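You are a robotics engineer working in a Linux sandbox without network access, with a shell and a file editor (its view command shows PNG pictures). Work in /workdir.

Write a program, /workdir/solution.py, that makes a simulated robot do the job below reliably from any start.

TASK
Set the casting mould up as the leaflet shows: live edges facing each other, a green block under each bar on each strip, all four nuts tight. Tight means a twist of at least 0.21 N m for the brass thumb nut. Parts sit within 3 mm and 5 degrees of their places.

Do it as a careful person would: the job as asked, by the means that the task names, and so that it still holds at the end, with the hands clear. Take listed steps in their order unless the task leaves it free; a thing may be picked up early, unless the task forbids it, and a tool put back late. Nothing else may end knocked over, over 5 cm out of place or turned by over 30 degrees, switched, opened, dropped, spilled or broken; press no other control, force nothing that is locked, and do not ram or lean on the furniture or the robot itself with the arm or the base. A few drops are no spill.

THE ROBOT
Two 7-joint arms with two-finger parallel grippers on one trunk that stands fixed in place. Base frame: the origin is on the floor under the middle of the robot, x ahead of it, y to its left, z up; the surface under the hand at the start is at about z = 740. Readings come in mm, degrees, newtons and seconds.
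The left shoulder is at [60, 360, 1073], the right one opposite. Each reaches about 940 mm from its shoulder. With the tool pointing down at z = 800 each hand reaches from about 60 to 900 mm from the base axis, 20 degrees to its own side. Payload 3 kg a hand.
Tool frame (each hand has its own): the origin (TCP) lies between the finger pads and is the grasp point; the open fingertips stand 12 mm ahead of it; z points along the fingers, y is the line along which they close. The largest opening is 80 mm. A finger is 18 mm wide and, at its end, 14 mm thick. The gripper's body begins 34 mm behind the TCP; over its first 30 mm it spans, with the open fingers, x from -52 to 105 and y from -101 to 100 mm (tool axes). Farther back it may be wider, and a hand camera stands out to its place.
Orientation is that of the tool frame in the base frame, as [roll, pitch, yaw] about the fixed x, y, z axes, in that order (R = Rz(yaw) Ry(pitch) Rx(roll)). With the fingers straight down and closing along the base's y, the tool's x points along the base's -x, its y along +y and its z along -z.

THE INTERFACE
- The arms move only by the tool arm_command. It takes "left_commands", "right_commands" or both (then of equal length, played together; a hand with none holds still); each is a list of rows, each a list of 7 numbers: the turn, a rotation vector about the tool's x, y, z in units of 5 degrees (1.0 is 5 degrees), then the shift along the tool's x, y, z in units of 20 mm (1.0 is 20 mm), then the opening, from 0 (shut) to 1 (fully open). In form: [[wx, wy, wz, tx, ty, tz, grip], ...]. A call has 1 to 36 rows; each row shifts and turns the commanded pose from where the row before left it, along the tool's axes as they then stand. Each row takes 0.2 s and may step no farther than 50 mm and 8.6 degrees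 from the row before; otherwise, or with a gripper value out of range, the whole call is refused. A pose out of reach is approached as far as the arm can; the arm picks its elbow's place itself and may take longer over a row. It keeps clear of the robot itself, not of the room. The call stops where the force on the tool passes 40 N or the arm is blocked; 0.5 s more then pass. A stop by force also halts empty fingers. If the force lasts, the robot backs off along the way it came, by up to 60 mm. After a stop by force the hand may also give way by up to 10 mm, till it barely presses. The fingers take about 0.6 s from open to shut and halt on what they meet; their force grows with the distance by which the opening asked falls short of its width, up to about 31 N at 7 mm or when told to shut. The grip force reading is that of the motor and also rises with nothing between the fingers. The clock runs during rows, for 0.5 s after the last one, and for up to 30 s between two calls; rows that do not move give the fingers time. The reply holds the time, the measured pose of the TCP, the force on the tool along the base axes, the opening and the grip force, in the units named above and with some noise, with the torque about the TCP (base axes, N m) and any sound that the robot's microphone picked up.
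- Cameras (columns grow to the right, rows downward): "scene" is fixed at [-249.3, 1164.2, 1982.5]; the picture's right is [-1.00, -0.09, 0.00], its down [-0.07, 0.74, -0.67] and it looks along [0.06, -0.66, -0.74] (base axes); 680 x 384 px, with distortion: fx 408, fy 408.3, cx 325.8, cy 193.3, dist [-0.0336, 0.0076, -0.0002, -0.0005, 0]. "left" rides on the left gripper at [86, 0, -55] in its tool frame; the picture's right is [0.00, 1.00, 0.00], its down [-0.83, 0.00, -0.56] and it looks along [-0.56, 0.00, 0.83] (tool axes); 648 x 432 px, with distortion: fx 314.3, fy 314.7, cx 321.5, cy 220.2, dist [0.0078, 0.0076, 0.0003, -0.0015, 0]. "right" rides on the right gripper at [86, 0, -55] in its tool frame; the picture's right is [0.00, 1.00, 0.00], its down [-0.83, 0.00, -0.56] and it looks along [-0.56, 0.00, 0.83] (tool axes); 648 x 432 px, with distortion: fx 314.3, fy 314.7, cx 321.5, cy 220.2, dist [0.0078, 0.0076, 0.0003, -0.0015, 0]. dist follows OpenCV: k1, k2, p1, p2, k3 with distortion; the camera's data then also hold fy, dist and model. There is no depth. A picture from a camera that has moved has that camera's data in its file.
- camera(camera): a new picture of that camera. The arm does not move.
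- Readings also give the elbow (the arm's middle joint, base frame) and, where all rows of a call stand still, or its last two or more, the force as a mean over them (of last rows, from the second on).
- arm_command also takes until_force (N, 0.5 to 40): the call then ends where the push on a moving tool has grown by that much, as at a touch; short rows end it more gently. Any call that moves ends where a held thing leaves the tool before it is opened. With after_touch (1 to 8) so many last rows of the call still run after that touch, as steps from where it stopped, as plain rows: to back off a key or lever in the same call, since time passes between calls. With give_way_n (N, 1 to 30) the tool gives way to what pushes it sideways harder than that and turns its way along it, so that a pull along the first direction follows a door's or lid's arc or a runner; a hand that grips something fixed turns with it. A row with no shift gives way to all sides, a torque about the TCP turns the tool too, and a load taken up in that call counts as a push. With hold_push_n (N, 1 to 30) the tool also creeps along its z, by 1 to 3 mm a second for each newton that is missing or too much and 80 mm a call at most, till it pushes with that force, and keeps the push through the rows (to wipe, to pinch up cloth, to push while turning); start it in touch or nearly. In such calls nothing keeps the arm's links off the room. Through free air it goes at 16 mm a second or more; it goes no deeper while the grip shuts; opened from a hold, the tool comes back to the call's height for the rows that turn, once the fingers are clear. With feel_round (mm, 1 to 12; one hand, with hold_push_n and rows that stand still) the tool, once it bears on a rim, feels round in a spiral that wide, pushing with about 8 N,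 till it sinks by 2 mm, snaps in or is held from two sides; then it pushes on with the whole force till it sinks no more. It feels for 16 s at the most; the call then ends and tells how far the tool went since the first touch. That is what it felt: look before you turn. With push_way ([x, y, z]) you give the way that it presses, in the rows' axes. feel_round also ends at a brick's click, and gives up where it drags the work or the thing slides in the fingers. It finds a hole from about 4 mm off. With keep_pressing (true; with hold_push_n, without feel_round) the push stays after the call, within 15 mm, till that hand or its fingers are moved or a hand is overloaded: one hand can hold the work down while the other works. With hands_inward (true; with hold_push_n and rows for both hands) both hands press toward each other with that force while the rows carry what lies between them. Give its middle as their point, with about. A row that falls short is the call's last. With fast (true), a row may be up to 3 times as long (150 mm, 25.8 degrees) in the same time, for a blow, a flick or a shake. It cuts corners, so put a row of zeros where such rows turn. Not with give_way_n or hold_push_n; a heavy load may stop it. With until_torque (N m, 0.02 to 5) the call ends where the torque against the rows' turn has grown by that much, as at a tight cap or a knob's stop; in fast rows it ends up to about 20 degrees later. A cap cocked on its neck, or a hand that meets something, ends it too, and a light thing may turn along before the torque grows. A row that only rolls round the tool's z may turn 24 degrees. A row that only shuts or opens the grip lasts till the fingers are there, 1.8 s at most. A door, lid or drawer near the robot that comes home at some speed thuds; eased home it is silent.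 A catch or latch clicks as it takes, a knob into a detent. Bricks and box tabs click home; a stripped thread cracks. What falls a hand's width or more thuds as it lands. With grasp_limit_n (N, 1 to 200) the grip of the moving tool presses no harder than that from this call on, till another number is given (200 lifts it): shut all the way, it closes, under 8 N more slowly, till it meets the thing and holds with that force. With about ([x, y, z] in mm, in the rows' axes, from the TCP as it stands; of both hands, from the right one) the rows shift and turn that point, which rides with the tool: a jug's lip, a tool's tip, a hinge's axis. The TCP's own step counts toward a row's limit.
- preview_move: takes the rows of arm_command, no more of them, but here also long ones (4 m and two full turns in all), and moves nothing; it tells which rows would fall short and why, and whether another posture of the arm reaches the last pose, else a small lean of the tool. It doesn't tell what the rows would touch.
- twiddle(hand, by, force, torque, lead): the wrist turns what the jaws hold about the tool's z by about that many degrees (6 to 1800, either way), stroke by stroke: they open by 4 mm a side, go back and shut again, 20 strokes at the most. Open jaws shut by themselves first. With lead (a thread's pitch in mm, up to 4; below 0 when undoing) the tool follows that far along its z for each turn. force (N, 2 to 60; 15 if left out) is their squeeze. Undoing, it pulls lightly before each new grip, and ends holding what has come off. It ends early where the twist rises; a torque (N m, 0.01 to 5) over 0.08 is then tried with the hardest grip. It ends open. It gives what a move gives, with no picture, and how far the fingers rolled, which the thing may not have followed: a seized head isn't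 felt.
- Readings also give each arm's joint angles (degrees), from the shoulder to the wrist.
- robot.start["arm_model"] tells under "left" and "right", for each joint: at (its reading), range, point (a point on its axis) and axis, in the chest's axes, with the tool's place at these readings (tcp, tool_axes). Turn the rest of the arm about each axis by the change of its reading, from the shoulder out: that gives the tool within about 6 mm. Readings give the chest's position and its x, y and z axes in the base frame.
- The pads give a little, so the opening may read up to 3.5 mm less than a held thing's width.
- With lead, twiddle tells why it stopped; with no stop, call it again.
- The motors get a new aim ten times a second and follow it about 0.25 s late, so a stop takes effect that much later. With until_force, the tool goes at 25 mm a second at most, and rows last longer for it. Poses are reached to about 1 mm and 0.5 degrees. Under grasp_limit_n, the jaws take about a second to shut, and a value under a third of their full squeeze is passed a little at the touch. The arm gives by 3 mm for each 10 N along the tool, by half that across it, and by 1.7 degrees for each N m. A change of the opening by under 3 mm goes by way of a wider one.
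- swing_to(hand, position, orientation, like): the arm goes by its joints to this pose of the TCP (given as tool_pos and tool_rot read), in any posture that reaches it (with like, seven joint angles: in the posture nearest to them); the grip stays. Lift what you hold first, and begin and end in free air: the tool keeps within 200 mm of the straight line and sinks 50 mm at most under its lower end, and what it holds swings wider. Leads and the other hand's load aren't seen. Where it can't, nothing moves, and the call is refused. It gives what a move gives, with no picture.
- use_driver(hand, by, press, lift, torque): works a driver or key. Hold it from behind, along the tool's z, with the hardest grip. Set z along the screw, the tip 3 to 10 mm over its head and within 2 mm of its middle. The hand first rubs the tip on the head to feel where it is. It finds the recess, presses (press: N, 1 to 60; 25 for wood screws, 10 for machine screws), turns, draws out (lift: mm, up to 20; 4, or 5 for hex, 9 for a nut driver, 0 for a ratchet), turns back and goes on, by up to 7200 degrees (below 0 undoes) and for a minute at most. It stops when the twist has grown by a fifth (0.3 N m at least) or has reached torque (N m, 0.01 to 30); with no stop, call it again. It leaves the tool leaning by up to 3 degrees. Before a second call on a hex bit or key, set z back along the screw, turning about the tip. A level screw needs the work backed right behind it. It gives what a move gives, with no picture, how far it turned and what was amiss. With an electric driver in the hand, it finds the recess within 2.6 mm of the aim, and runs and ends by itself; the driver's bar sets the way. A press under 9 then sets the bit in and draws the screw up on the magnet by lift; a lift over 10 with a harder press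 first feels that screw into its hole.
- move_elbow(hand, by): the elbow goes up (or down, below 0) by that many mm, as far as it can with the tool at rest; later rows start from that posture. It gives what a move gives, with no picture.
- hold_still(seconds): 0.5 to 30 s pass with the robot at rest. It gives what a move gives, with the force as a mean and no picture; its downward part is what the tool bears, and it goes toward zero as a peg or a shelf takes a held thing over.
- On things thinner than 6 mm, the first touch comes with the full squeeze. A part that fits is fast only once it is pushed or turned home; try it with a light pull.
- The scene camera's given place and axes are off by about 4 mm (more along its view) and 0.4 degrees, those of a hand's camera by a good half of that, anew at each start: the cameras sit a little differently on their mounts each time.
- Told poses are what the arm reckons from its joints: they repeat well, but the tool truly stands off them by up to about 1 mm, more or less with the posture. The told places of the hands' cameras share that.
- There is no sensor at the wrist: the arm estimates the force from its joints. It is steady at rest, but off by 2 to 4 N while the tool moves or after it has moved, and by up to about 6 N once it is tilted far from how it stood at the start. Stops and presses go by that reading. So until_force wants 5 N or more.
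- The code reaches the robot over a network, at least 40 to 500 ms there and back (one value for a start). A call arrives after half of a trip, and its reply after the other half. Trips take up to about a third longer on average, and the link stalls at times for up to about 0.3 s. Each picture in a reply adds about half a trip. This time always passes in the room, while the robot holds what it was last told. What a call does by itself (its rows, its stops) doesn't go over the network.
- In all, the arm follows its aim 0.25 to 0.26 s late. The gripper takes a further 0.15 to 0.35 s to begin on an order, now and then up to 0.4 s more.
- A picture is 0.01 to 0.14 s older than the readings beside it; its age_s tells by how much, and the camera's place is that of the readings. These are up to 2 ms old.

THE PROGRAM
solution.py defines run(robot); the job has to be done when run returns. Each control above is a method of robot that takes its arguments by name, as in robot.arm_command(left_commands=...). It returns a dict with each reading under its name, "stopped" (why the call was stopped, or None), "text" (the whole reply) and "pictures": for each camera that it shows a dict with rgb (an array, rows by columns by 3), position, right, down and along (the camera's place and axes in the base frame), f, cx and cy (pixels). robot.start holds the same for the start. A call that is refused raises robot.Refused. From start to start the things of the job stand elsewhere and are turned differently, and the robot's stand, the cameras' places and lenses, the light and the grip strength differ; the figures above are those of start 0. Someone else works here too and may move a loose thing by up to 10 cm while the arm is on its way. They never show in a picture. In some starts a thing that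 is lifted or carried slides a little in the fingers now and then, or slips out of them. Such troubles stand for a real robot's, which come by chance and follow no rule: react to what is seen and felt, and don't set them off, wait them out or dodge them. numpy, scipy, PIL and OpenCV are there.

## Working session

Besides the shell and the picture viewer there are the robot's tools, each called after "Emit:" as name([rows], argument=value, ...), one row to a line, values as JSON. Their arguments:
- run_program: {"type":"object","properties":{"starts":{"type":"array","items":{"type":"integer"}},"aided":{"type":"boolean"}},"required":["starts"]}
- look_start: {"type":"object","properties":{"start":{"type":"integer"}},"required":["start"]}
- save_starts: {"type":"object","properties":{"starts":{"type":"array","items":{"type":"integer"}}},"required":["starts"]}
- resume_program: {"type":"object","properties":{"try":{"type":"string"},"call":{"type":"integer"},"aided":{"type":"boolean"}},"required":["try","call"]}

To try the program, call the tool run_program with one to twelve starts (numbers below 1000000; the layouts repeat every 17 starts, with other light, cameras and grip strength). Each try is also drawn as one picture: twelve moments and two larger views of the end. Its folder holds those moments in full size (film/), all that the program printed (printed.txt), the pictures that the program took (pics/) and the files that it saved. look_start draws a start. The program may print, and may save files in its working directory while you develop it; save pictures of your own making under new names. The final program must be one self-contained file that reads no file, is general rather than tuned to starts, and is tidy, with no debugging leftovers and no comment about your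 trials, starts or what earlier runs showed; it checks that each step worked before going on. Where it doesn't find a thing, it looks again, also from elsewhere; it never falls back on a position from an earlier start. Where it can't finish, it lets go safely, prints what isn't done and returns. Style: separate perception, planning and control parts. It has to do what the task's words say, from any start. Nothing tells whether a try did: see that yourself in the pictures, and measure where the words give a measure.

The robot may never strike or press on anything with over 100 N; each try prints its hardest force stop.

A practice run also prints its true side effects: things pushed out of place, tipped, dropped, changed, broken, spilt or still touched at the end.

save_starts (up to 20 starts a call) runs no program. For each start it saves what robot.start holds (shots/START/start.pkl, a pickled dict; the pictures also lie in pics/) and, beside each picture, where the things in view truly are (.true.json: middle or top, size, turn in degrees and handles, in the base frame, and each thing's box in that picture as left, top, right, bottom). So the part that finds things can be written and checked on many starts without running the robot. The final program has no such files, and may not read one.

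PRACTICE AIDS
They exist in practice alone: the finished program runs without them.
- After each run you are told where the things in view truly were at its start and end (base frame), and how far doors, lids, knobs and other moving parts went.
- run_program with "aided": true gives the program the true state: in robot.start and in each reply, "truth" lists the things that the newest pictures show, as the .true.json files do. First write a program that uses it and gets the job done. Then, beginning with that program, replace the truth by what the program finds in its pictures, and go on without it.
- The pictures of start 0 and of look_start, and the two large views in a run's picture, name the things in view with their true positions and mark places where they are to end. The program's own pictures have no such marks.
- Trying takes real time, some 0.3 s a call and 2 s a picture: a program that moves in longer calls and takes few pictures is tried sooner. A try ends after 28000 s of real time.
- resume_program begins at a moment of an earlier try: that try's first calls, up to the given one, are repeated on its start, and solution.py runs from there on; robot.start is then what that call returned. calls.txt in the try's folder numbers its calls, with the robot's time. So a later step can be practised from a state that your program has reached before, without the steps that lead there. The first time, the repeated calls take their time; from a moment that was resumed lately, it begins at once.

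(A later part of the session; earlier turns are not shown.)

```bash
cd /workdir && cat src/40_planning.py
```

```text
# ======================================================================================
# Planning, 1: the mould as the leaflet shows it, and what is known of the scene
# ======================================================================================

@dataclass(eq=False)
class Slot:
    """A part's place on the base. The part may first touch something `entry` mm above that place,
    and up to `safe` mm above it the fingers can let go without its toppling."""
    kind: str
    pose: np.ndarray
    entry: float
    safe: float


@dataclass(eq=False)
class Part:
    kind: str
    pose: np.ndarray
    slot: Slot = None
    run_down: bool = False
    tight: bool = False
    lost: bool = False


HALF_TURNS = (np.eye(4), turn(z=180))
STEPS = [
    [Slot(kind, half @ shift(0, 30.2, 12), 0.0, 7.0) for kind, half in zip(("yellow strip", "red strip"), HALF_TURNS)],
    [Slot("long wall", half @ shift(0, 56, 15), GROOVE_DEPTH, 7.5) for half in HALF_TURNS],
    [Slot("short wall", half @ shift(106, 0, 15) @ turn(z=90), 42.0, 20.0) for half in HALF_TURNS],
    [Slot("block", shift(x, math.copysign(33.6, y), 35), 0.0, 7.0) for x, y in STUDS],
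    [Slot("bar", half @ shift(STUD_X, 0, 52) @ turn(z=90), 30.0, 7.5) for half in HALF_TURNS],
    [Slot("nut", shift(x, y, 65.5), 18.0, 4.5) for x, y in STUDS],
]
THREAD_START = 8.3
NEEDED = collections.Counter(slot.kind for step in STEPS for slot in step)


def sits_right(base, part):
    """Whether a part is close enough to its slot, also for the parts that are to follow."""
    place = base @ part.slot.pose
    if part.kind in ROUND:
        return distance(place, part.pose) < 2.2 and min(tilt(part.pose), 180 - tilt(part.pose)) < 12
    error = min((pose_error(place, pose) for pose in symmetries(part.kind, part.pose)), key=np.linalg.norm)
    error[2] = max(error[2], error[2] / 2.5)
    limits = (2.0, 1.5, 1.8, 4.0, 1.0, 1.0) if part.kind.endswith("strip") else (2.2, 2.2, 1.8, 4.5, 1.0, 2.0)
    return bool((np.abs(error) < np.multiply(limits, (1, 1, 1, 1, 250 / SHAPES[part.kind].size[0], 1))).all())


class Scene:
    """Where the base, the parts and the obstacles are believed to be."""

    def __init__(self):
        self.base = None
        self.base_lost = False
        self.bench = None
        self.parts = []
        self.refused = []
        self.false_finds = []

    def things(self, *without):
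        base = [] if self.base is None else [("base", self.base)]
        return base + [(part.kind, part.pose) for part in self.parts if part not in without]

    def points(self, *without):
        clouds = [transform(pose, SHAPES[kind].skin) for kind, pose in self.things(*without)]
        return np.vstack(clouds + [self.bench.points if self.bench else np.zeros((0, 3))])

    def move_base(self, pose):
        for part in self.parts:
            if part.slot:
                part.pose = pose @ inverse(self.base) @ part.pose
        self.base = pose

    @staticmethod
    def grounded(kind, pose):
        """The pose moved onto the table or a board where it is fitted just beside or below that level."""
        if abs(lying_roll(kind, pose)) == 180 and not kind.endswith("strip"):
            pose = pose @ turn(y=180)
        bottom, roll = lowest(kind, pose), turn(x=lying_roll(kind, pose))
        for level in (TABLE_Z, TABLE_Z + BOARD_HEIGHT):
            if abs(bottom - level) < 4.0 or bottom < level == TABLE_Z:
                if kind not in ROUND and tilt(pose @ roll) < 3.0 and abs(pose[2, 0]) * SHAPES[kind].size[0] < 3.0:
                    pose = upright(pose @ roll) @ inverse(roll)
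                return raised(pose, level - lowest(kind, pose))
        return pose

    def open_slots(self, step):
        return [slot for slot in step if not any(part.slot is slot for part in self.parts)]

    def unfinished(self, step):
        return self.open_slots(step) + [part.slot for part in self.loose_nuts() if part.slot in step]

    def loose_nuts(self):
        return [part for part in self.parts if part.kind == "nut" and part.slot and not part.tight]

    def height_of(self, nut):
        return nut.pose[2, 3] - (self.base @ nut.slot.pose)[2, 3]

    def stud_of(self, part):
        """The slot of the stud whose thread holds this part, if there is one."""
        for slot in STEPS[-1] if part.kind == "nut" else ():
            offset = part.pose[:3, 3] - (self.base @ slot.pose)[:3, 3]
            if np.linalg.norm(offset[:2]) < 9.0 and -6.0 < offset[2] < THREAD_START + 4:
                return slot
        return None

    def is_due(self, nut):
        """Whether a nut is to be turned now. Alone on its bar it stops short, or it would lever the bar up."""
        on_bar = [part for part in self.parts if part.run_down and part.slot.pose[0, 3] == nut.slot.pose[0, 3]]
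        return not nut.tight and (not nut.run_down or len(on_bar) == 2)

    def is_covered(self, part):
        """Whether a part of a later step is in place, so that this one must stay as it is."""
        rank = {slot: i for i, step in enumerate(STEPS) for slot in step}
        return any(other.slot and rank[other.slot] > rank[part.slot] for other in self.parts)

    def was_refused(self, side, pose):
        return any(side == tried_side and distance(tried, pose) < 12 and angle_between(tried, pose) < 10
                   for tried_side, tried in self.refused)

    def missing(self):
        return NEEDED - collections.Counter(part.kind for part in self.parts)


# ======================================================================================
# Planning, 2: reach, clearance and routes
# ======================================================================================

SHOULDERS = {"left": np.array([60.0, 360.0, 1073.0]), "right": np.array([60.0, -360.0, 1073.0])}
OTHER_SIDE = {"left": "right", "right": "left"}
MIDDLE_TWIST = {"left": -45.0, "right": 45.0}
UPPER_ARM, FOREARM = 326.6, 392.8
REACH, NEAREST = (234.0, 712.0), 206.0
MOST_SWIVEL = 50.0
CAMERA = shift(86, 0, -55) @ turn(y=-34.2) @ turn(z=90)


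def wrist_distance(side, pose):
    """How far the wrist joint is from the shoulder when the tool has this pose."""
    axis = pose[:3, 2]
    flange = pose[:3, 3] - 207.0 * axis - SHOULDERS[side]
    return float(np.linalg.norm(flange - 88.0 * unit(flange - (flange @ axis) * axis)))


def wrist_swivel(side, pose):
    """About how far the forearm must turn about its own axis to give the tool its sideways lean.
    This grows without bound as the tool comes in line with the forearm."""
    axis = pose[:3, 2]
    flange = pose[:3, 3] - 207.0 * axis - SHOULDERS[side]
    wrist = flange - 88.0 * unit(flange - (flange @ axis) * axis)
    outward, span = unit(wrist * (1, 1, 0)), np.linalg.norm(wrist)
    corner = math.acos(np.clip((FOREARM ** 2 + span ** 2 - UPPER_ARM ** 2) / (2 * FOREARM * span), -1, 1))
    bend = 78.0 + math.degrees(math.asin(wrist[2] / span) - corner - math.atan2(axis @ outward, -axis[2]))
    sideways = math.degrees(math.asin(abs(axis[0] * outward[1] - axis[1] * outward[0])))
    return 180.0 if bend < -22 else math.degrees(math.atan2(max(0.0, sideways - 3), max(1.0, bend + 8)))


def azimuth(side, point):
    return math.degrees(math.atan2(point[1] - SHOULDERS[side][1], point[0] - SHOULDERS[side][0]))


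def twist_and_lean(side, pose, near=0.0):
    """The wrist's twist from the middle of its range, and the tool's lean in the arm's plane."""
    relative = turn(z=-azimuth(side, pose[:3, 3])) @ pose @ DOWN
    level = upright(relative)
    twist = near + wrap(heading(level) - MIDDLE_TWIST[side] - near)
    return np.r_[twist, rotation_vector(relative @ inverse(level))[:2]]


def tool_pose(side, point, twist, lean_x=0.0, lean_y=0.0):
    return (shift(*point) @ turn(z=azimuth(side, point)) @ turn(lean_x, lean_y)
            @ turn(z=twist + MIDDLE_TWIST[side]) @ DOWN)


def within_reach(side, pose):
    """The pose, shifted toward or away from the shoulder as far as the arm needs."""
    outward = unit((pose[:3, 3] - SHOULDERS[side]) * (1, 1, 0))
    for _ in range(4):
        span = wrist_distance(side, pose)
        pose = shift(*(outward * (np.clip(span, *REACH) - span))) @ pose
    return pose


def posture_cost(side, pose, headroom=0.0):
    """How awkward a tool pose is for an arm, which must also be able to rise from it."""
    spans = [wrist_distance(side, raised(pose, height)) for height in (0.0, headroom)]
    lean = tilt(pose @ DOWN)
    across = azimuth(side, pose[:3, 3]) * (1 if side == "right" else -1)
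    if min(spans) < NEAREST or max(spans) > REACH[1] or lean > 56 or across > 73:
        return math.inf
    swivel = wrist_swivel(side, pose)
    twist = abs(twist_and_lean(side, pose)[0]) + 0.7 * swivel
    if swivel > MOST_SWIVEL or twist > 150:
        return math.inf
    return (0.3 * lean + 0.1 * swivel + 0.01 * twist + 0.005 * spans[0] + 0.15 * max(0.0, twist - 95)
            + 0.1 * max(0.0, spans[0] - 670) + 1.0 * max(0.0, REACH[0] - min(spans)) + 0.8 * max(0.0, across - 64))


def reach_cost(scene, side, pose, headroom=0.0):
    return math.inf if scene.was_refused(side, pose) else posture_cost(side, pose, headroom)


def hand_boxes(opening, load=None):
    """The gripper as boxes in the tool frame, with the box around a held (kind, pose)."""
    boxes = [finger_boxes(opening), HAND_BOXES]
    if load:
        corners = transform(load[1], np.vstack([solid.corners for solid in SHAPES[load[0]].solids]))
        low, high = corners.min(axis=0), corners.max(axis=0)
        boxes.append(np.r_[(low + high) / 2, (high - low) / 2][None])
    return np.vstack(boxes)


def clearance(points, boxes, pose, stretch=1.0):
    """The least gap between the boxes and the points or the table; gaps along z count `stretch` times."""
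    corners = transform(pose, box_corners(boxes).reshape(-1, 3))
    low, high = corners.min(axis=0), corners.max(axis=0)
    for axis in (1, 0, 2):
        points = points[np.abs(points[:, axis] - (low + high)[axis] / 2) < (high - low)[axis] / 2 + 20]
    near = transform(inverse(pose), points)
    x, y, z = (np.abs(near[:, axis] - boxes[:, axis, None]) - boxes[:, 3 + axis, None] for axis in range(3))
    return min(np.maximum(np.maximum(x, y), stretch * z).min(initial=20.0), stretch * (low[2] - TABLE_Z))


def route(points, side, start, twist, goal, boxes):
    """Poses that lead straight up, across at the lowest height that is clear, and straight down."""
    first, last = twist_and_lean(side, start, twist), twist_and_lean(side, goal)
    swing = azimuth(side, goal[:3, 3]) - azimuth(side, start[:3, 3])
    count = 1 + int(max(distance(start, goal) / 44, math.hypot(last[0] - first[0] + swing, *(last - first)[1:]) / 7.8))
    steady = max(MOST_SWIVEL, wrist_swivel(side, start)) + 10
    for height in (0, 820, 845, 870, 900, 940, 990, 1050, 1110):
        a, b = (raised(pose, max(0.0, height - pose[2, 3]))[:3, 3] for pose in (start, goal))
        across = [within_reach(side, tool_pose(side, a + (b - a) * share, *(first + (last - first) * share)))
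                  for share in np.linspace(0, 1, count + 1)]
        if all(clearance(points, boxes, pose) > 12 and wrist_swivel(side, pose) < steady for pose in across):
            rise, sink = ([within_reach(side, raised(pose, z)) for z in np.arange(40, top[2] - pose[2, 3] - 10, 40)]
                          for pose, top in ((start, a), (goal, b)))
            path = [start] + rise + across + sink[::-1] + [goal]
            return [pose for before, pose in zip(path, path[1:])
                    if pose is goal or distance(before, pose) + angle_between(before, pose) > 0.2]
    return None


def viewpoints(scene, side, target, distances):
    """The tool poses from which a hand's camera has the target in the middle, as (cost, pose)."""
    points, boxes, found = scene.points(), hand_boxes(FULL_OPENING), []
    for (rank, span), yaw, lean in itertools.product(enumerate(distances), range(0, 360, 30), (8, -14, 28)):
        pose = turn(z=yaw) @ turn(y=lean) @ DOWN
        pose = shift(*(target - transform(pose @ CAMERA, (0, 0, span)))) @ pose
        cost = reach_cost(scene, side, pose)
        if cost < math.inf and clearance(points, boxes, pose) > 15:
            hidden = hidden_by(scene.things(), (target + 14 * UP)[None], (pose @ CAMERA)[:3, 3], 0.0)[0]
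            found.append((cost + 4 * rank + 15 * hidden, pose))
    return found


def next_viewpoint(candidates, target, taken, near, apart):
    """The handiest viewpoint, close to the `near` poses, that is `apart` degrees from those taken."""
    def sight(pose):
        return unit((pose @ CAMERA)[:3, 3] - target)

    def cost(candidate):
        base_cost, pose = candidate
        gap = min((math.degrees(math.acos(min(1.0, sight(pose) @ sight(other)))) for other in taken), default=apart)
        return base_cost + 2 * max(0.0, apart - gap) + sum(0.04 * angle_between(pose, other) for other in near)

    return min(candidates, key=cost)[1] if candidates else None


# ======================================================================================
# Planning, 3: how to hold a part and where to take it
# ======================================================================================

# For each kind: the height of the pads' middle on the part, how far the TCP may stand off from it,
# and how far along the part it may be toward the camera's side; the better choices come first.
GRIPS = {
    "long wall": (16.0, (7.0,), (24, 0, -24, 48, -48, 72, -72)),
    "short wall": (16.0, (7.0,), (0, 15, -15, 30, -30)),
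    "red strip": (0.0, (5.0, 10.5, 14.0), (22, 34, 8, -8, -24, 50, -40)),
    "yellow strip": (0.0, (5.0, 10.5, 14.0), (22, 34, 8, -8, -24, 50, -40)),
    "bar": (0.0, (7.7,), (10, 0, -15, 30, -30)),
    "block": (0.0, (10.0, 5.0, 14.0), (0,)),
    "nut": (2.5, (6.0, 10.5), (0,)),
}
NUT_WIDTH = 27.5
LEVEL_ENOUGH = 6.0
RELEASE_PLAY = 8.0
MEETING_HEIGHT = 940.0


@dataclass(eq=False)
class Hold:
    """The tool's pose in the part's frame, and the part's width between the pads.
    `roll` tells from which side the fingers come, as `lying_roll` does."""
    pose: np.ndarray
    width: float
    cost: float = 0.0
    roll: int = 0

    @property
    def pitch(self):
        return tilt(self.pose @ DOWN)


STUD_HOLD = Hold(shift(z=STUD_TOP - 18) @ DOWN, 8.0)


@dataclass
class Goal:
    """A pose of a part at which it is taken or left: in a slot, in the other hand's `relay` hold, or neither."""
    pose: np.ndarray
    cost: float = 0.0
    slot: Slot = None
    opening: float = 0.0
    relay: Hold = None


@dataclass
class Transfer:
    part: Part
    side: str
    hold: Hold
    source: Goal
    goal: Goal

    @property
    def cost(self):
        return self.hold.cost + self.source.cost + self.goal.cost

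    @property
    def grasp(self):
        return self.source.pose @ self.hold.pose


def section(kind, x):
    """Two opposite corners of a part's cross-section where fingers at x would touch it."""
    half = SHAPES[kind].size / 2
    if kind.endswith("strip"):
        return np.array([(x, np.interp(np.linspace(x - 9, x + 9, 7), *SHAPES[kind].live_edge.T).min(), -half[2]), (x, *half[1:])])
    return np.array([(x, *-half[1:]), (x, *half[1:])])


def hold_at(kind, roll, way, offset, pitch, standoff, lean=0.0):
    """A hold that is `offset` mm from the part's middle toward the camera's side, which `way` gives."""
    corners = transform(turn(x=-roll), section(kind, -way * offset))
    low, high = corners.min(axis=0), corners.max(axis=0)
    level = max(high[2] - 9, low[2] + 8) if roll else GRIPS[kind][0]
    pose = (turn(x=roll) @ shift(low[0], (low[1] + high[1]) / 2, level) @ turn(z=90 - 90 * way) @ turn(y=pitch)
            @ shift(z=standoff) @ turn(x=lean) @ DOWN)
    return Hold(pose, NUT_WIDTH if kind == "nut" else high[1] - low[1], 0.05 * abs(pitch) + abs(lean), roll)


@functools.cache
def holds(kind, roll=0):
    """All the holds on a part, the best first."""
    _, standoffs, offsets = GRIPS[kind]
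    pitches = range(-120, 121, 15) if kind in ROUND else (0, -12, 12, -24, 24, -36, 36)
    ways = (1,) if len(symmetries(kind, np.eye(4))) > 1 and not roll else (1, -1)
    if roll:
        end = int(SHAPES[kind].size[0] / 2 - 9)
        standoffs, offsets, pitches = (7.0, 9.5), sorted(np.linspace(-end, end, 9), key=abs), (0, -14, 14)
    found = []
    for (i, standoff), (j, offset), pitch, way, lean in itertools.product(
            enumerate(standoffs), enumerate(offsets), pitches, ways, (0, -5, 5) if roll else (0,)):
        found.append(hold_at(kind, roll, way, offset, pitch, standoff, lean))
        found[-1].cost += 2.0 * i + 1.5 * j
    return sorted(found, key=lambda hold: hold.cost)


@functools.cache
def end_holds(kind, roll):
    """Holds near an end of a long part, with the hand leaning outward, that leave room for the other hand."""
    offsets = (40,) if kind == "short wall" else (50, 75)
    return [hold_at(kind, roll, way, offset, -10, 7.0 if roll else GRIPS[kind][1][0]) for offset in offsets for way in (1, -1)]


def symmetries(kind, pose):
    """The poses in which a part looks the same and the fingers can close level on it."""
    if kind not in ROUND:
        return [pose @ half for half in HALF_TURNS[:2 if kind in ("bar", "short wall") else 1]]
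    if kind == "block" and pose[2, 2] < 0:
        pose = pose @ turn(y=180)
    if min(tilt(pose), 180 - tilt(pose)) < LEVEL_ENOUGH:
        level = upright(pose) @ turn(y=180 * (pose[2, 2] < 0))
        return [level @ turn(z=angle) for angle in np.arange(0, 360, 22.5)]
    pose = pose @ turn(z=math.degrees(math.atan2(pose[2, 1], pose[2, 0])))
    return [pose @ half @ over for half in HALF_TURNS for over in (np.eye(4), turn(y=180))[:2 if kind == "block" else 1]]


def best_goal(scene, points, side, hold, goals, plays, limit=math.inf):
    """The goal at which the hand has most ease and room, with the fingers open by one of the plays."""
    best = None
    for cost, goal in sorted(((g.cost + reach_cost(scene, side, g.pose @ hold.pose, 35.0), g) for g in goals),
                             key=lambda option: option[0]):
        if cost >= limit:
            break
        tool = goal.pose @ hold.pose
        on_ribs = scene.bench.is_ribbed(tool[:2, 3]) and tool[2, 3] - 12 < TABLE_Z + BOARD_HEIGHT + RIB_HEIGHT
        for rank, play in enumerate(plays):
            gap = clearance(points, hand_boxes(hold.width + play), tool, stretch=3.0)
            total = cost + 1.5 * rank + 1.2 * max(0.0, 8 - gap) + 6 * on_ribs
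            if gap > 1.5 and total < limit:
                best, limit = replace(goal, cost=total, opening=hold.width + play), total
    return best


def slot_goals(scene, kind, slots, hold):
    if kind == "nut" and hold.pitch > LEVEL_ENOUGH:
        return []
    return [Goal(pose, slot=slot) for slot in slots if slot.kind == kind
            for pose in symmetries(kind, scene.base @ slot.pose)]


def backed(tool, height):
    """The tool pose drawn up and out of a grasp, with neither finger moving toward the part."""
    return shift(*(height * unit(UP - tool[2, 1] * tool[:3, 1]))) @ tool


def seated_tool(kind, pose, hold):
    """The tool pose that brings a held part to a pose. A nut is to turn about the tool's axis,
    so for it the tool stands plumb."""
    tool = pose @ hold.pose
    if kind == "nut":
        tool = upright(tool @ DOWN) @ DOWN
        collar = (0, 0, -SHAPES[kind].size[2] / 2)
        tool[:3, 3] += transform(pose, collar) - transform(tool @ inverse(hold.pose), collar)
    return tool


def source_goals(part):
    """The poses in which to take a part; a wall may also be tipped a little by the closing fingers."""
    if lying_roll(part.kind, part.pose):
        return [Goal(part.pose)]
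    sources = [Goal(pose) for pose in symmetries(part.kind, part.pose)]
    if part.kind.endswith("wall"):
        top = shift(z=GRIPS[part.kind][0])
        sources += [Goal(source.pose @ top @ turn(x=tip) @ inverse(top), 8.0 + abs(tip))
                    for source in sources for tip in (-7, 7, -14, 14)]
    return sources


def plan_transfer(scene, part, choices, goals_for, sides):
    """The cheapest way to take a part, by one of the holds, to one of the goals that `goals_for(side, hold)` gives."""
    around, with_part = scene.points(part), scene.points()
    sources = source_goals(part)
    best, limit = None, math.inf
    for hold, side in itertools.product(choices, sides):
        goals = goals_for(side, hold) if hold.cost < limit else []
        source = goals and best_goal(scene, with_part, side, hold, sources, (16.0, 10.0, 6.0), limit - hold.cost)
        goal = source and best_goal(scene, around, side, hold, goals, (RELEASE_PLAY,), limit - hold.cost - source.cost)
        if goal:
            best = Transfer(part, side, hold, source, goal)
            limit = best.cost
    return best


def plan_regrip(scene, nut):
    """The arm and the tool pose for taking hold of a nut that is on its stud, with the wrist wound back."""
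    tools = [pose @ holds("nut")[0].pose for pose in symmetries("nut", nut.pose)]
    cost, side, tool = min(((reach_cost(scene, side, tool, 35.0) - 0.03 * twist_and_lean(side, tool)[0], side, tool)
                            for side in SHOULDERS for tool in tools), key=lambda option: option[0])
    return (side, tool) if cost < math.inf else None


def haul_target(scene):
    """Where the base must be pulled to for a plumb hand to reach all of its studs.
    None if it is near enough, or if a bar leaves no room to take hold of a stud."""
    def reached(pose, spare):
        return all(min(wrist_distance(side, pose @ slot.pose @ DOWN) for side in SHOULDERS) < REACH[1] - spare
                   for slot in STEPS[-1])

    if reached(scene.base, 6.0) or any(part.kind == "bar" and part.slot for part in scene.parts):
        return None
    return next((pose for pose in (shift(-x) @ scene.base for x in range(0, 200, 5)) if reached(pose, 11.0)), None)


def in_the_way(scene, target):
    """The loose parts that the base would push on its way to the target."""
    plate = SHAPES["base"].solids[0]
    return [part for part in scene.parts if not part.slot and
            plate.depth_outside(transform(inverse(target) @ part.pose, SHAPES[part.kind].skin) * (1, 1, 0)).min() < 20.0]


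def plan_haul(scene):
    """The arm and the tool pose for pulling the base by the one of its two near studs that lags behind."""
    stud = sorted((scene.base @ shift(x, y) for x, y in STUDS), key=lambda pose: pose[0, 3])[1]
    goals, points = [Goal(stud @ turn(z=angle)) for angle in range(0, 360, 30)], scene.points()
    options = [(best_goal(scene, points, side, STUD_HOLD, goals, (24.0,)), side) for side in SHOULDERS]
    goal, side = min(options, key=lambda option: option[0].cost if option[0] else math.inf)
    return goal and (side, goal.pose @ STUD_HOLD.pose)


def relay_approach(tool):
    """The poses by which a hand comes to a part in the other hand: from its own side, then along its fingers."""
    back = tool @ shift(z=-55)
    return [shift(*(110 * unit(tool[:3, 0] * (1, 1, 0)))) @ back, back, tool]


@functools.cache
def meetings(kind, side, hold):
    """Poses in the air at which the other hand can take a fallen part over, a quarter turn nearer upright.
    The two hands stand in a V, each on its own side and with its camera outward."""
    way, roll = math.copysign(1, hold.pose[0, 0]), hold.roll - int(math.copysign(90, hold.roll))
    relay = next(relay for relay in end_holds(kind, roll) if relay.pose[0, 0] * way < 0)
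    options = []
    for x, y, yaw, share in itertools.product(range(400, 611, 70), range(-220, 221, 110), (-36, -20, 20, 36), (0.5, 0.41, 0.59)):
        pose = (shift(x, y, MEETING_HEIGHT) @ turn(z=yaw + math.copysign(90, way * SHOULDERS[side][1]))
                @ turn(x=-(hold.roll + share * (roll - hold.roll))))
        giver, taker = (max(posture_cost(arm, tool) for tool in relay_approach(pose @ grip.pose)[::2])
                        for arm, grip in ((side, hold), (OTHER_SIDE[side], relay)))
        if giver + taker < math.inf:
            options.append((giver + taker, Goal(pose, taker, relay=relay)))
    return [goal for _, goal in sorted(options, key=lambda option: option[0])]


def meeting_goals(scene, part, side, hold):
    """The handiest meetings that leave the other hand room, rather beside the mould than above it."""
    points, boxes = scene.points(part), hand_boxes(FULL_OPENING)

    def is_open(goal):
        return all(clearance(points, boxes, tool) > 15 and not scene.was_refused(OTHER_SIDE[side], tool)
                   for tool in relay_approach(goal.pose @ goal.relay.pose))

    return [replace(goal, cost=goal.cost + 0.04 * max(0.0, 200 - np.linalg.norm((goal.pose - scene.base)[:2, 3])))
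            for goal in itertools.islice(filter(is_open, meetings(part.kind, side, hold)), 12)]


def plan_direct(scene, part, slots, sides=SHOULDERS):
    """A transfer straight to a slot or, for a fallen part, into the other hand."""
    roll = lying_roll(part.kind, part.pose)
    if roll:
        return plan_transfer(scene, part, end_holds(part.kind, roll), functools.partial(meeting_goals, scene, part), sides)
    return plan_transfer(scene, part, holds(part.kind), lambda side, hold: slot_goals(scene, part.kind, slots, hold), sides)


def free_spots(scene, part, roll=0):
    """Poses in which a part can rest on its own on the mat or a flat board, the roomiest first."""
    bench, plan = scene.bench, scene.bench.plan
    length, width, height = np.abs(turn(x=roll)[:3, :3]) @ SHAPES[part.kind].size
    free = bench.room & ~plan.cover(scene.things(part), 0)
    remote = np.min([np.linalg.norm(plan.xy - shoulder[:2], axis=2) for shoulder in SHOULDERS.values()], axis=0) > 815
    if (target := haul_target(scene)) is not None:
        free &= ~plan.cover([("base", target)], 25)
    spine = np.linspace(-1, 1, 9) * (length - width) / 2
    spots = []
    for level, yaw in itertools.product((TABLE_Z, TABLE_Z + BOARD_HEIGHT), range(0, 1 if part.kind in ROUND else 360, 45)):
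        room = plan.cell * cv2.distanceTransform((free & (bench.height == level)).astype(np.uint8), cv2.DIST_L2, 3)
        cells = np.round(np.outer(spine, turn(z=yaw)[:2, 0]) / plan.cell).astype(int)
        gaps = np.min([np.roll(room, (-y, -x), (0, 1)) for x, y in cells], axis=0) - width / 2
        merit = np.minimum(gaps, 40) - 0.05 * np.linalg.norm(plan.xy - scene.base[:2, 3], axis=2) + 100
        merit[(gaps < 6) | remote] = 0
        for _ in range(10 if part.kind in ROUND else 3):
            cell = np.unravel_index(merit.argmax(), merit.shape)
            if merit[cell] > 0:
                spots.append((merit[cell], shift(*plan.xy[cell], level + height / 2) @ turn(z=yaw) @ turn(x=-roll)))
                merit[np.linalg.norm(plan.xy - plan.xy[cell], axis=2) < 50] = 0
    return [pose for _, pose in sorted(spots, key=lambda spot: -spot[0])]


def staging_goals(scene, part, slots, spots):
    """Where and how to let go of a part so that it comes to rest on a spot,
    ready for a direct transfer to one of the slots, if any are given."""
    goals, start, usable = [], part.pose, 0
    leans = (0, -14, 14, -27, 27) if part.kind in ROUND else (0,)
    if part.kind == "nut" and tilt(start) > 110:
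        leans = (-90, 90, -100, 100)
    for spot in spots:
        part.pose = spot
        onward = usable < 5 and plan_direct(scene, part, slots)
        if onward or not slots:
            usable += 1
            for pose, lean in itertools.product([spot] if lying_roll(part.kind, spot) else symmetries(part.kind, spot), leans):
                pose = pose @ turn(y=lean)
                pose = raised(pose, lowest(part.kind, spot) - lowest(part.kind, pose))
                goals.append(Goal(pose, (onward.cost if slots else 0.3 * usable) + 0.5 * abs(abs(lean) - abs(leans[0]))))
    part.pose = start
    return goals


def plan_staging(scene, part, slots, sides):
    roll = lying_roll(part.kind, part.pose)
    goals = staging_goals(scene, part, slots, free_spots(scene, part, roll))
    return plan_transfer(scene, part, holds(part.kind, roll), lambda side, hold: goals, sides)


def plan_next(scene, parts, slots, sides=SHOULDERS):
    """The next transfer for one of the parts: a direct one, or else one to a free spot."""
    for planner in (plan_direct, plan_staging):
        options = [transfer for transfer in (planner(scene, part, slots, sides) for part in parts) if transfer]
        if options:
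            return min(options, key=lambda transfer: transfer.cost)
    return None


def plan_onward(scene, side, part, hold, slots):
    """The next goal on the way to a slot for a part that is in the hand."""
    goals = meeting_goals(scene, part, side, hold) if hold.roll else slot_goals(scene, part.kind, slots, hold)
    return best_goal(scene, scene.points(part), side, hold, goals, (RELEASE_PLAY,)) or plan_put_down(scene, side, part, hold)


def plan_put_down(scene, side, part, hold):
    """Where to leave a part that is in the hand: ready for its slot if that can be, else anywhere free."""
    points, spots = scene.points(part), free_spots(scene, part, hold.roll)

    def best_of(goals):
        return best_goal(scene, points, side, hold, goals, (RELEASE_PLAY,))

    if part.kind not in ROUND:
        spots = [spot for spot in spots if best_of([Goal(spot)])][:12]
    slots = [slot for step in STEPS for slot in scene.open_slots(step)]
    return best_of(staging_goals(scene, part, slots, spots)) or best_of([Goal(spot) for spot in spots])
```

```bash
cd /workdir && cat src/50_arm.py src/70_job.py
```

```text
# ======================================================================================
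# Control, 1: one arm with its gripper and camera
# ======================================================================================

TOUCH = 7.0
STRONGEST_GRIP = 200.0


class Trouble(Exception):
    """A step didn't go as planned."""


class NoWay(Trouble):
    """A move is out of reach or blocked; nothing has moved."""


def rows_between(poses, grip, step=48.0, angle=8.3):
    """Rows of arm_command that lead through the poses, from the first one on."""
    rows = []
    for start, end in zip(poses, poses[1:]):
        twist = rotation_vector(inverse(start) @ end)
        count = max(1, math.ceil(max(distance(start, end) / step, np.linalg.norm(twist) / angle)))
        for i in range(count):
            axes = (start @ turn(*(twist * i / count)))[:3, :3]
            rows.append([*(twist / count / 5), *(axes.T @ (end[:3, 3] - start[:3, 3]) / count / 20), grip])
    return np.array(rows).tolist()


def roll_rows(angle, pace, grip):
    count = max(1, math.ceil(abs(angle) / pace))
    return [[0, 0, angle / count / 5, 0, 0, 0, grip]] * count


class Arm:
    """`pose` is where the tool is measured to be, `aim` where it was last sent.
    `load` is the part between the fingers and `hold` how they hold it."""

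    def __init__(self, robot, side):
        self.robot, self.side = robot, side
        self.mount = Mount()
        self.grip = 1.0
        self.load, self.hold = None, None
        self.read(robot.start)
        self.aim = self.pose

    def read(self, reply):
        self.pose = shift(*reply[f"{self.side}_tool_pos"])
        self.pose[:3, :3] = Rotation.from_euler("xyz", reply[f"{self.side}_tool_rot"], degrees=True).as_matrix()
        self.force = np.array(reply[f"{self.side}_force"], float)
        self.torque = np.array(reply[f"{self.side}_torque"], float)
        self.width = reply[f"{self.side}_width"]
        self.joints = np.array(reply[f"{self.side}_joint angles"], float)
        self.stopped = reply.get("stopped")
        self.short = "out of reach" in reply.get("text", "")
        if self.load:
            self.load.pose = self.pose @ inverse(self.hold.pose)

    @property
    def wound(self):
        """How far the last joint stands from the middle of its range, anticlockwise from above."""
        return (self.joints[6] + 45.0) * (1 if self.side == "left" else -1)

    @property
    def twist(self):
        return twist_and_lean(self.side, self.aim, self.wound)[0]

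    @property
    def contorted(self):
        """Whether the elbow or the forearm has swung far round, or the tool has not followed its aim."""
        return abs(self.joints[2]) > 115 or abs(self.joints[4]) > 110 or distance(self.aim, self.pose) > 6.0

    @property
    def boxes(self):
        return hand_boxes(self.width, self.load and (self.load.kind, inverse(self.hold.pose)))

    def send(self, rows, end, **options):
        """Play the rows, which end at the given pose; False if something stopped the arm."""
        for first in range(0, len(rows), 36):
            self.read(self.robot.arm_command(**{f"{self.side}_commands": rows[first:first + 36]}, **options))
            if self.stopped:
                break
        self.aim = self.pose if self.stopped else end
        return not self.stopped

    def move(self, *poses, step=48.0, rest=0, **options):
        rows = rows_between([self.aim, *poses] + [poses[-1]] * rest, self.grip, step)
        return self.send(rows, poses[-1], **options)

    def glide(self, *poses):
        """Move through free air and come to rest."""
        if not self.move(*poses, rest=1):
            raise Trouble(f"the {self.side} arm was stopped: {self.stopped}")
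        if distance(self.aim, self.pose) > 6.0 or angle_between(self.aim, self.pose) > 4.0:
            raise Trouble(f"the {self.side} arm fell short")
        if not self.short:
            position = self.pose[:3, 3] + np.clip(self.aim[:3, 3] - self.pose[:3, 3], -0.7, 0.7)
            self.aim = turn(*np.clip(rotation_vector(self.aim @ inverse(self.pose)), -0.35, 0.35)) @ self.pose
            self.aim[:3, 3] = position

    def swing(self, pose):
        """Go by the joints to a pose high in the air, with the elbow up and the wrist unwound."""
        angles = Rotation.from_matrix(pose[:3, :3]).as_euler("xyz", degrees=True)
        posture = [-azimuth(self.side, pose[:3, 3]), -15, 0, 135, 0, 60, 0]
        self.read(self.robot.swing_to(hand=self.side, position=pose[:3, 3].tolist(), orientation=angles.tolist(),
                                      like=posture))
        self.aim = self.pose

    def reaches(self, *poses):
        samples = poses[::-4][::-1]
        rows = rows_between([self.aim, *samples], self.grip, 400.0, 60.0)
        return "every row is in reach" in self.robot.preview_move(**{f"{self.side}_commands": rows})["text"]

    def lower(self, goal, gently=8.0):
        """Go straight to the goal, slowly at the end, unless something is touched first.
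        Returns how far above the goal the tool stands."""
        back = self.aim[:3, 3] - goal[:3, 3]
        near = shift(*(unit(back) * min(gently, np.linalg.norm(back)))) @ goal
        rows = rows_between([self.aim, near], self.grip, 5.0) + rows_between([near, goal], self.grip, 2.0)
        self.send(rows, goal, until_force=TOUCH)
        return self.pose[2, 3] - goal[2, 3]

    def press_along(self, pose, force):
        """Slide level to above the pose while pressing down, so that a part can drop into its seat."""
        level = raised(pose, self.aim[2, 3] - pose[2, 3])
        self.move(level, step=1.0, rest=2, hold_push_n=force, push_way=(self.aim[:3, :3].T @ -UP).tolist())
        self.aim = raised(self.aim, self.pose[2, 3] - self.aim[2, 3])

    def roll(self, angle, pace=23.0, **options):
        """Turn about the tool's own axis, by at most `pace` degrees a row; False if stopped."""
        return self.send(roll_rows(angle, pace, self.grip), self.aim @ turn(z=angle), **options)

    def regrip(self, width, angle, drop, force):
        """Open to a width, roll by an angle, go down by `drop` and shut again."""
        grip, self.grip = width / FULL_OPENING, 0.0
        rows = [[0] * 6 + [grip], *roll_rows(angle, 23.0, grip), [0] * 5 + [drop / 20, grip], [0] * 6 + [grip], [0] * 7]
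        return self.send(rows, self.aim @ turn(z=angle) @ shift(z=drop), grasp_limit_n=force)

    def open_to(self, width):
        self.load = None
        self.grip = float(np.clip(width / FULL_OPENING, 0.0, 1.0))
        self.move(self.aim)

    def close(self, force=STRONGEST_GRIP):
        self.grip = 0.0
        self.move(self.aim, grasp_limit_n=force)

    def holds_width(self, width):
        return -5.0 < self.width - width < 3.5

    def take(self, part, pose, hold):
        """Shut the fingers on a part that has this pose; they centre it between them."""
        self.close()
        if not self.holds_width(hold.width):
            raise Trouble(f"the fingers missed a {part.kind}")
        taken = inverse(pose) @ self.pose
        self.load, self.hold = part, replace(hold, pose=taken @ shift(y=(inverse(taken) @ hold.pose)[1, 3]))

    def look(self):
        picture = self.robot.camera(camera=self.side)["pictures"][self.side]
        return View(picture, self.pose, self.width, self.mount)

# ======================================================================================
# The job
# ======================================================================================

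MOST_TROUBLES, MOST_ATTEMPTS = 16, 60


class Job:
    def __init__(self, robot):
        self.place = Workplace(robot)
        self.scene = self.place.scene
        self.handler = Handler(self.place)
        self.mishaps = (Trouble, robot.Refused)

    def candidates(self, slots):
        """The loose parts that fit the slots, after a search if none is known."""
        def loose():
            return [part for part in self.scene.parts if not part.slot and part.kind in {slot.kind for slot in slots}]

        if not loose():
            self.place.look_everywhere()
        if not loose():
            raise Trouble(f"no {slots[0].kind} is in sight")
        return loose()

    def choose(self, parts, slots):
        """The next transfer for one of the parts, planned on a close look at it."""
        scene = self.scene
        transfer = plan_next(scene, parts, slots)
        for _ in range(2):
            if transfer:
                self.handler.look_closely(transfer)
                part, side = transfer.part, transfer.side
                transfer = plan_next(scene, [part], slots, [side]) or plan_next(scene, [part], slots)
                if transfer and transfer.side == side:
                    return transfer
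        if not transfer:
            scene.refused.clear()
            for part in parts:
                self.place.look_again(part)
            raise Trouble(f"there is no way to take a {parts[0].kind}")
        return transfer

    def advance(self, parts, slots):
        """Bring one of the parts to one of the slots, or to a spot from which it can go there."""
        transfer = self.choose(parts, slots)
        arm, goal = self.place.arms[transfer.side], transfer.goal
        self.handler.pick(transfer)
        while goal and goal.relay:
            arm = self.handler.hand_over(arm, goal)
            goal = plan_onward(self.scene, arm.side, arm.load, arm.hold, slots)
        if not goal:
            raise Trouble(f"there is no way on for a {arm.load.kind}")
        (self.handler.seat if goal.slot else self.handler.put_down)(arm, goal)

    def bring_base_near(self, target):
        """Clear the way for a base that stands too far off, or pull it nearer."""
        if blocking := in_the_way(self.scene, target):
            self.advance([max(blocking, key=lambda part: SHAPES[part.kind].size[0])], [])
        else:
            self.handler.haul(target)

    def recover(self):
        """Get the hands free and clear after a trouble."""
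        for arm in sorted(self.place.arms.values(), key=lambda arm: bool(arm.load)):
            other = self.place.arms[OTHER_SIDE[arm.side]]
            if arm.load:
                arm.move(arm.aim)
            if other.load and distance(arm.pose, other.pose) < 260:
                self.handler.withdraw(arm)
            elif arm.load and arm.holds_width(arm.hold.width):
                self.set_aside(arm)
            elif arm.load or arm.aim[2, 3] < 900:
                if arm.load:
                    arm.load.lost = True
                self.handler.let_go(arm)
            arm.load, arm.grip = None, 1.0

    def set_aside(self, arm):
        """Put the held part on a free spot or, failing that, on what is under it."""
        part = arm.load
        for _ in range(2):
            try:
                if lowest(part.kind, part.pose) < 850:
                    arm.move(within_reach(arm.side, raised(arm.aim, 850 - lowest(part.kind, part.pose))), step=20.0)
                goal = arm.holds_width(arm.hold.width) and plan_put_down(self.scene, arm.side, part, arm.hold)
                if goal:
                    return self.handler.put_down(arm, goal)
            except Trouble as trouble:
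                print(trouble)
        if arm.holds_width(arm.hold.width):
            arm.lower(raised(arm.aim, TABLE_Z - lowest(part.kind, part.pose)))
        part.lost = True
        self.handler.let_go(arm)

    def work_on(self, number):
        """Do the next thing for a step of the leaflet; returns the number of the step to go on with."""
        scene, step = self.scene, STEPS[number]
        if scene.base_lost:
            self.place.find_base_again()
        for part in [part for part in scene.parts if part.lost]:
            self.place.find_again(part)
        for part in scene.parts:
            if not part.slot and scene.stud_of(part) in scene.open_slots(STEPS[-1]):
                part.slot = scene.stud_of(part)
        due = [nut for nut in scene.loose_nuts() if scene.is_due(nut)]
        if due:
            self.handler.resume_nut(due[0])
        elif (target := haul_target(scene)) is not None:
            self.bring_base_near(target)
        elif scene.open_slots(step):
            self.advance(self.candidates(scene.open_slots(step)), scene.open_slots(step))
        else:
            self.place.inspect()
            return next((i for i, earlier in enumerate(STEPS) if scene.unfinished(earlier)), len(STEPS))
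        return number

    def assemble(self):
        number, troubles = 0, 0
        for _ in range(MOST_ATTEMPTS):
            try:
                number = self.work_on(number)
            except self.mishaps as trouble:
                print(trouble)
                troubles += 1
                with contextlib.suppress(*self.mishaps):
                    self.recover()
            if number == len(STEPS) or troubles > MOST_TROUBLES:
                return

    def finish(self):
        """Leave the hands empty and clear, and tell how things stand."""
        with contextlib.suppress(*self.mishaps):
            self.recover()
        for arm in self.place.arms.values():
            with contextlib.suppress(*self.mishaps):
                self.place.park(arm)
        undone = [slot.kind for step in STEPS for slot in self.scene.unfinished(step)]
        if undone:
            print("Not done, still to be placed or tightened:", ", ".join(undone))
        else:
            print("The mould is set up and all four nuts are tight.")


def run(robot):
    job = Job(robot)
    try:
        job.place.explore()
        job.assemble()
    except job.mishaps as trouble:
        print(trouble)
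    job.finish()
```

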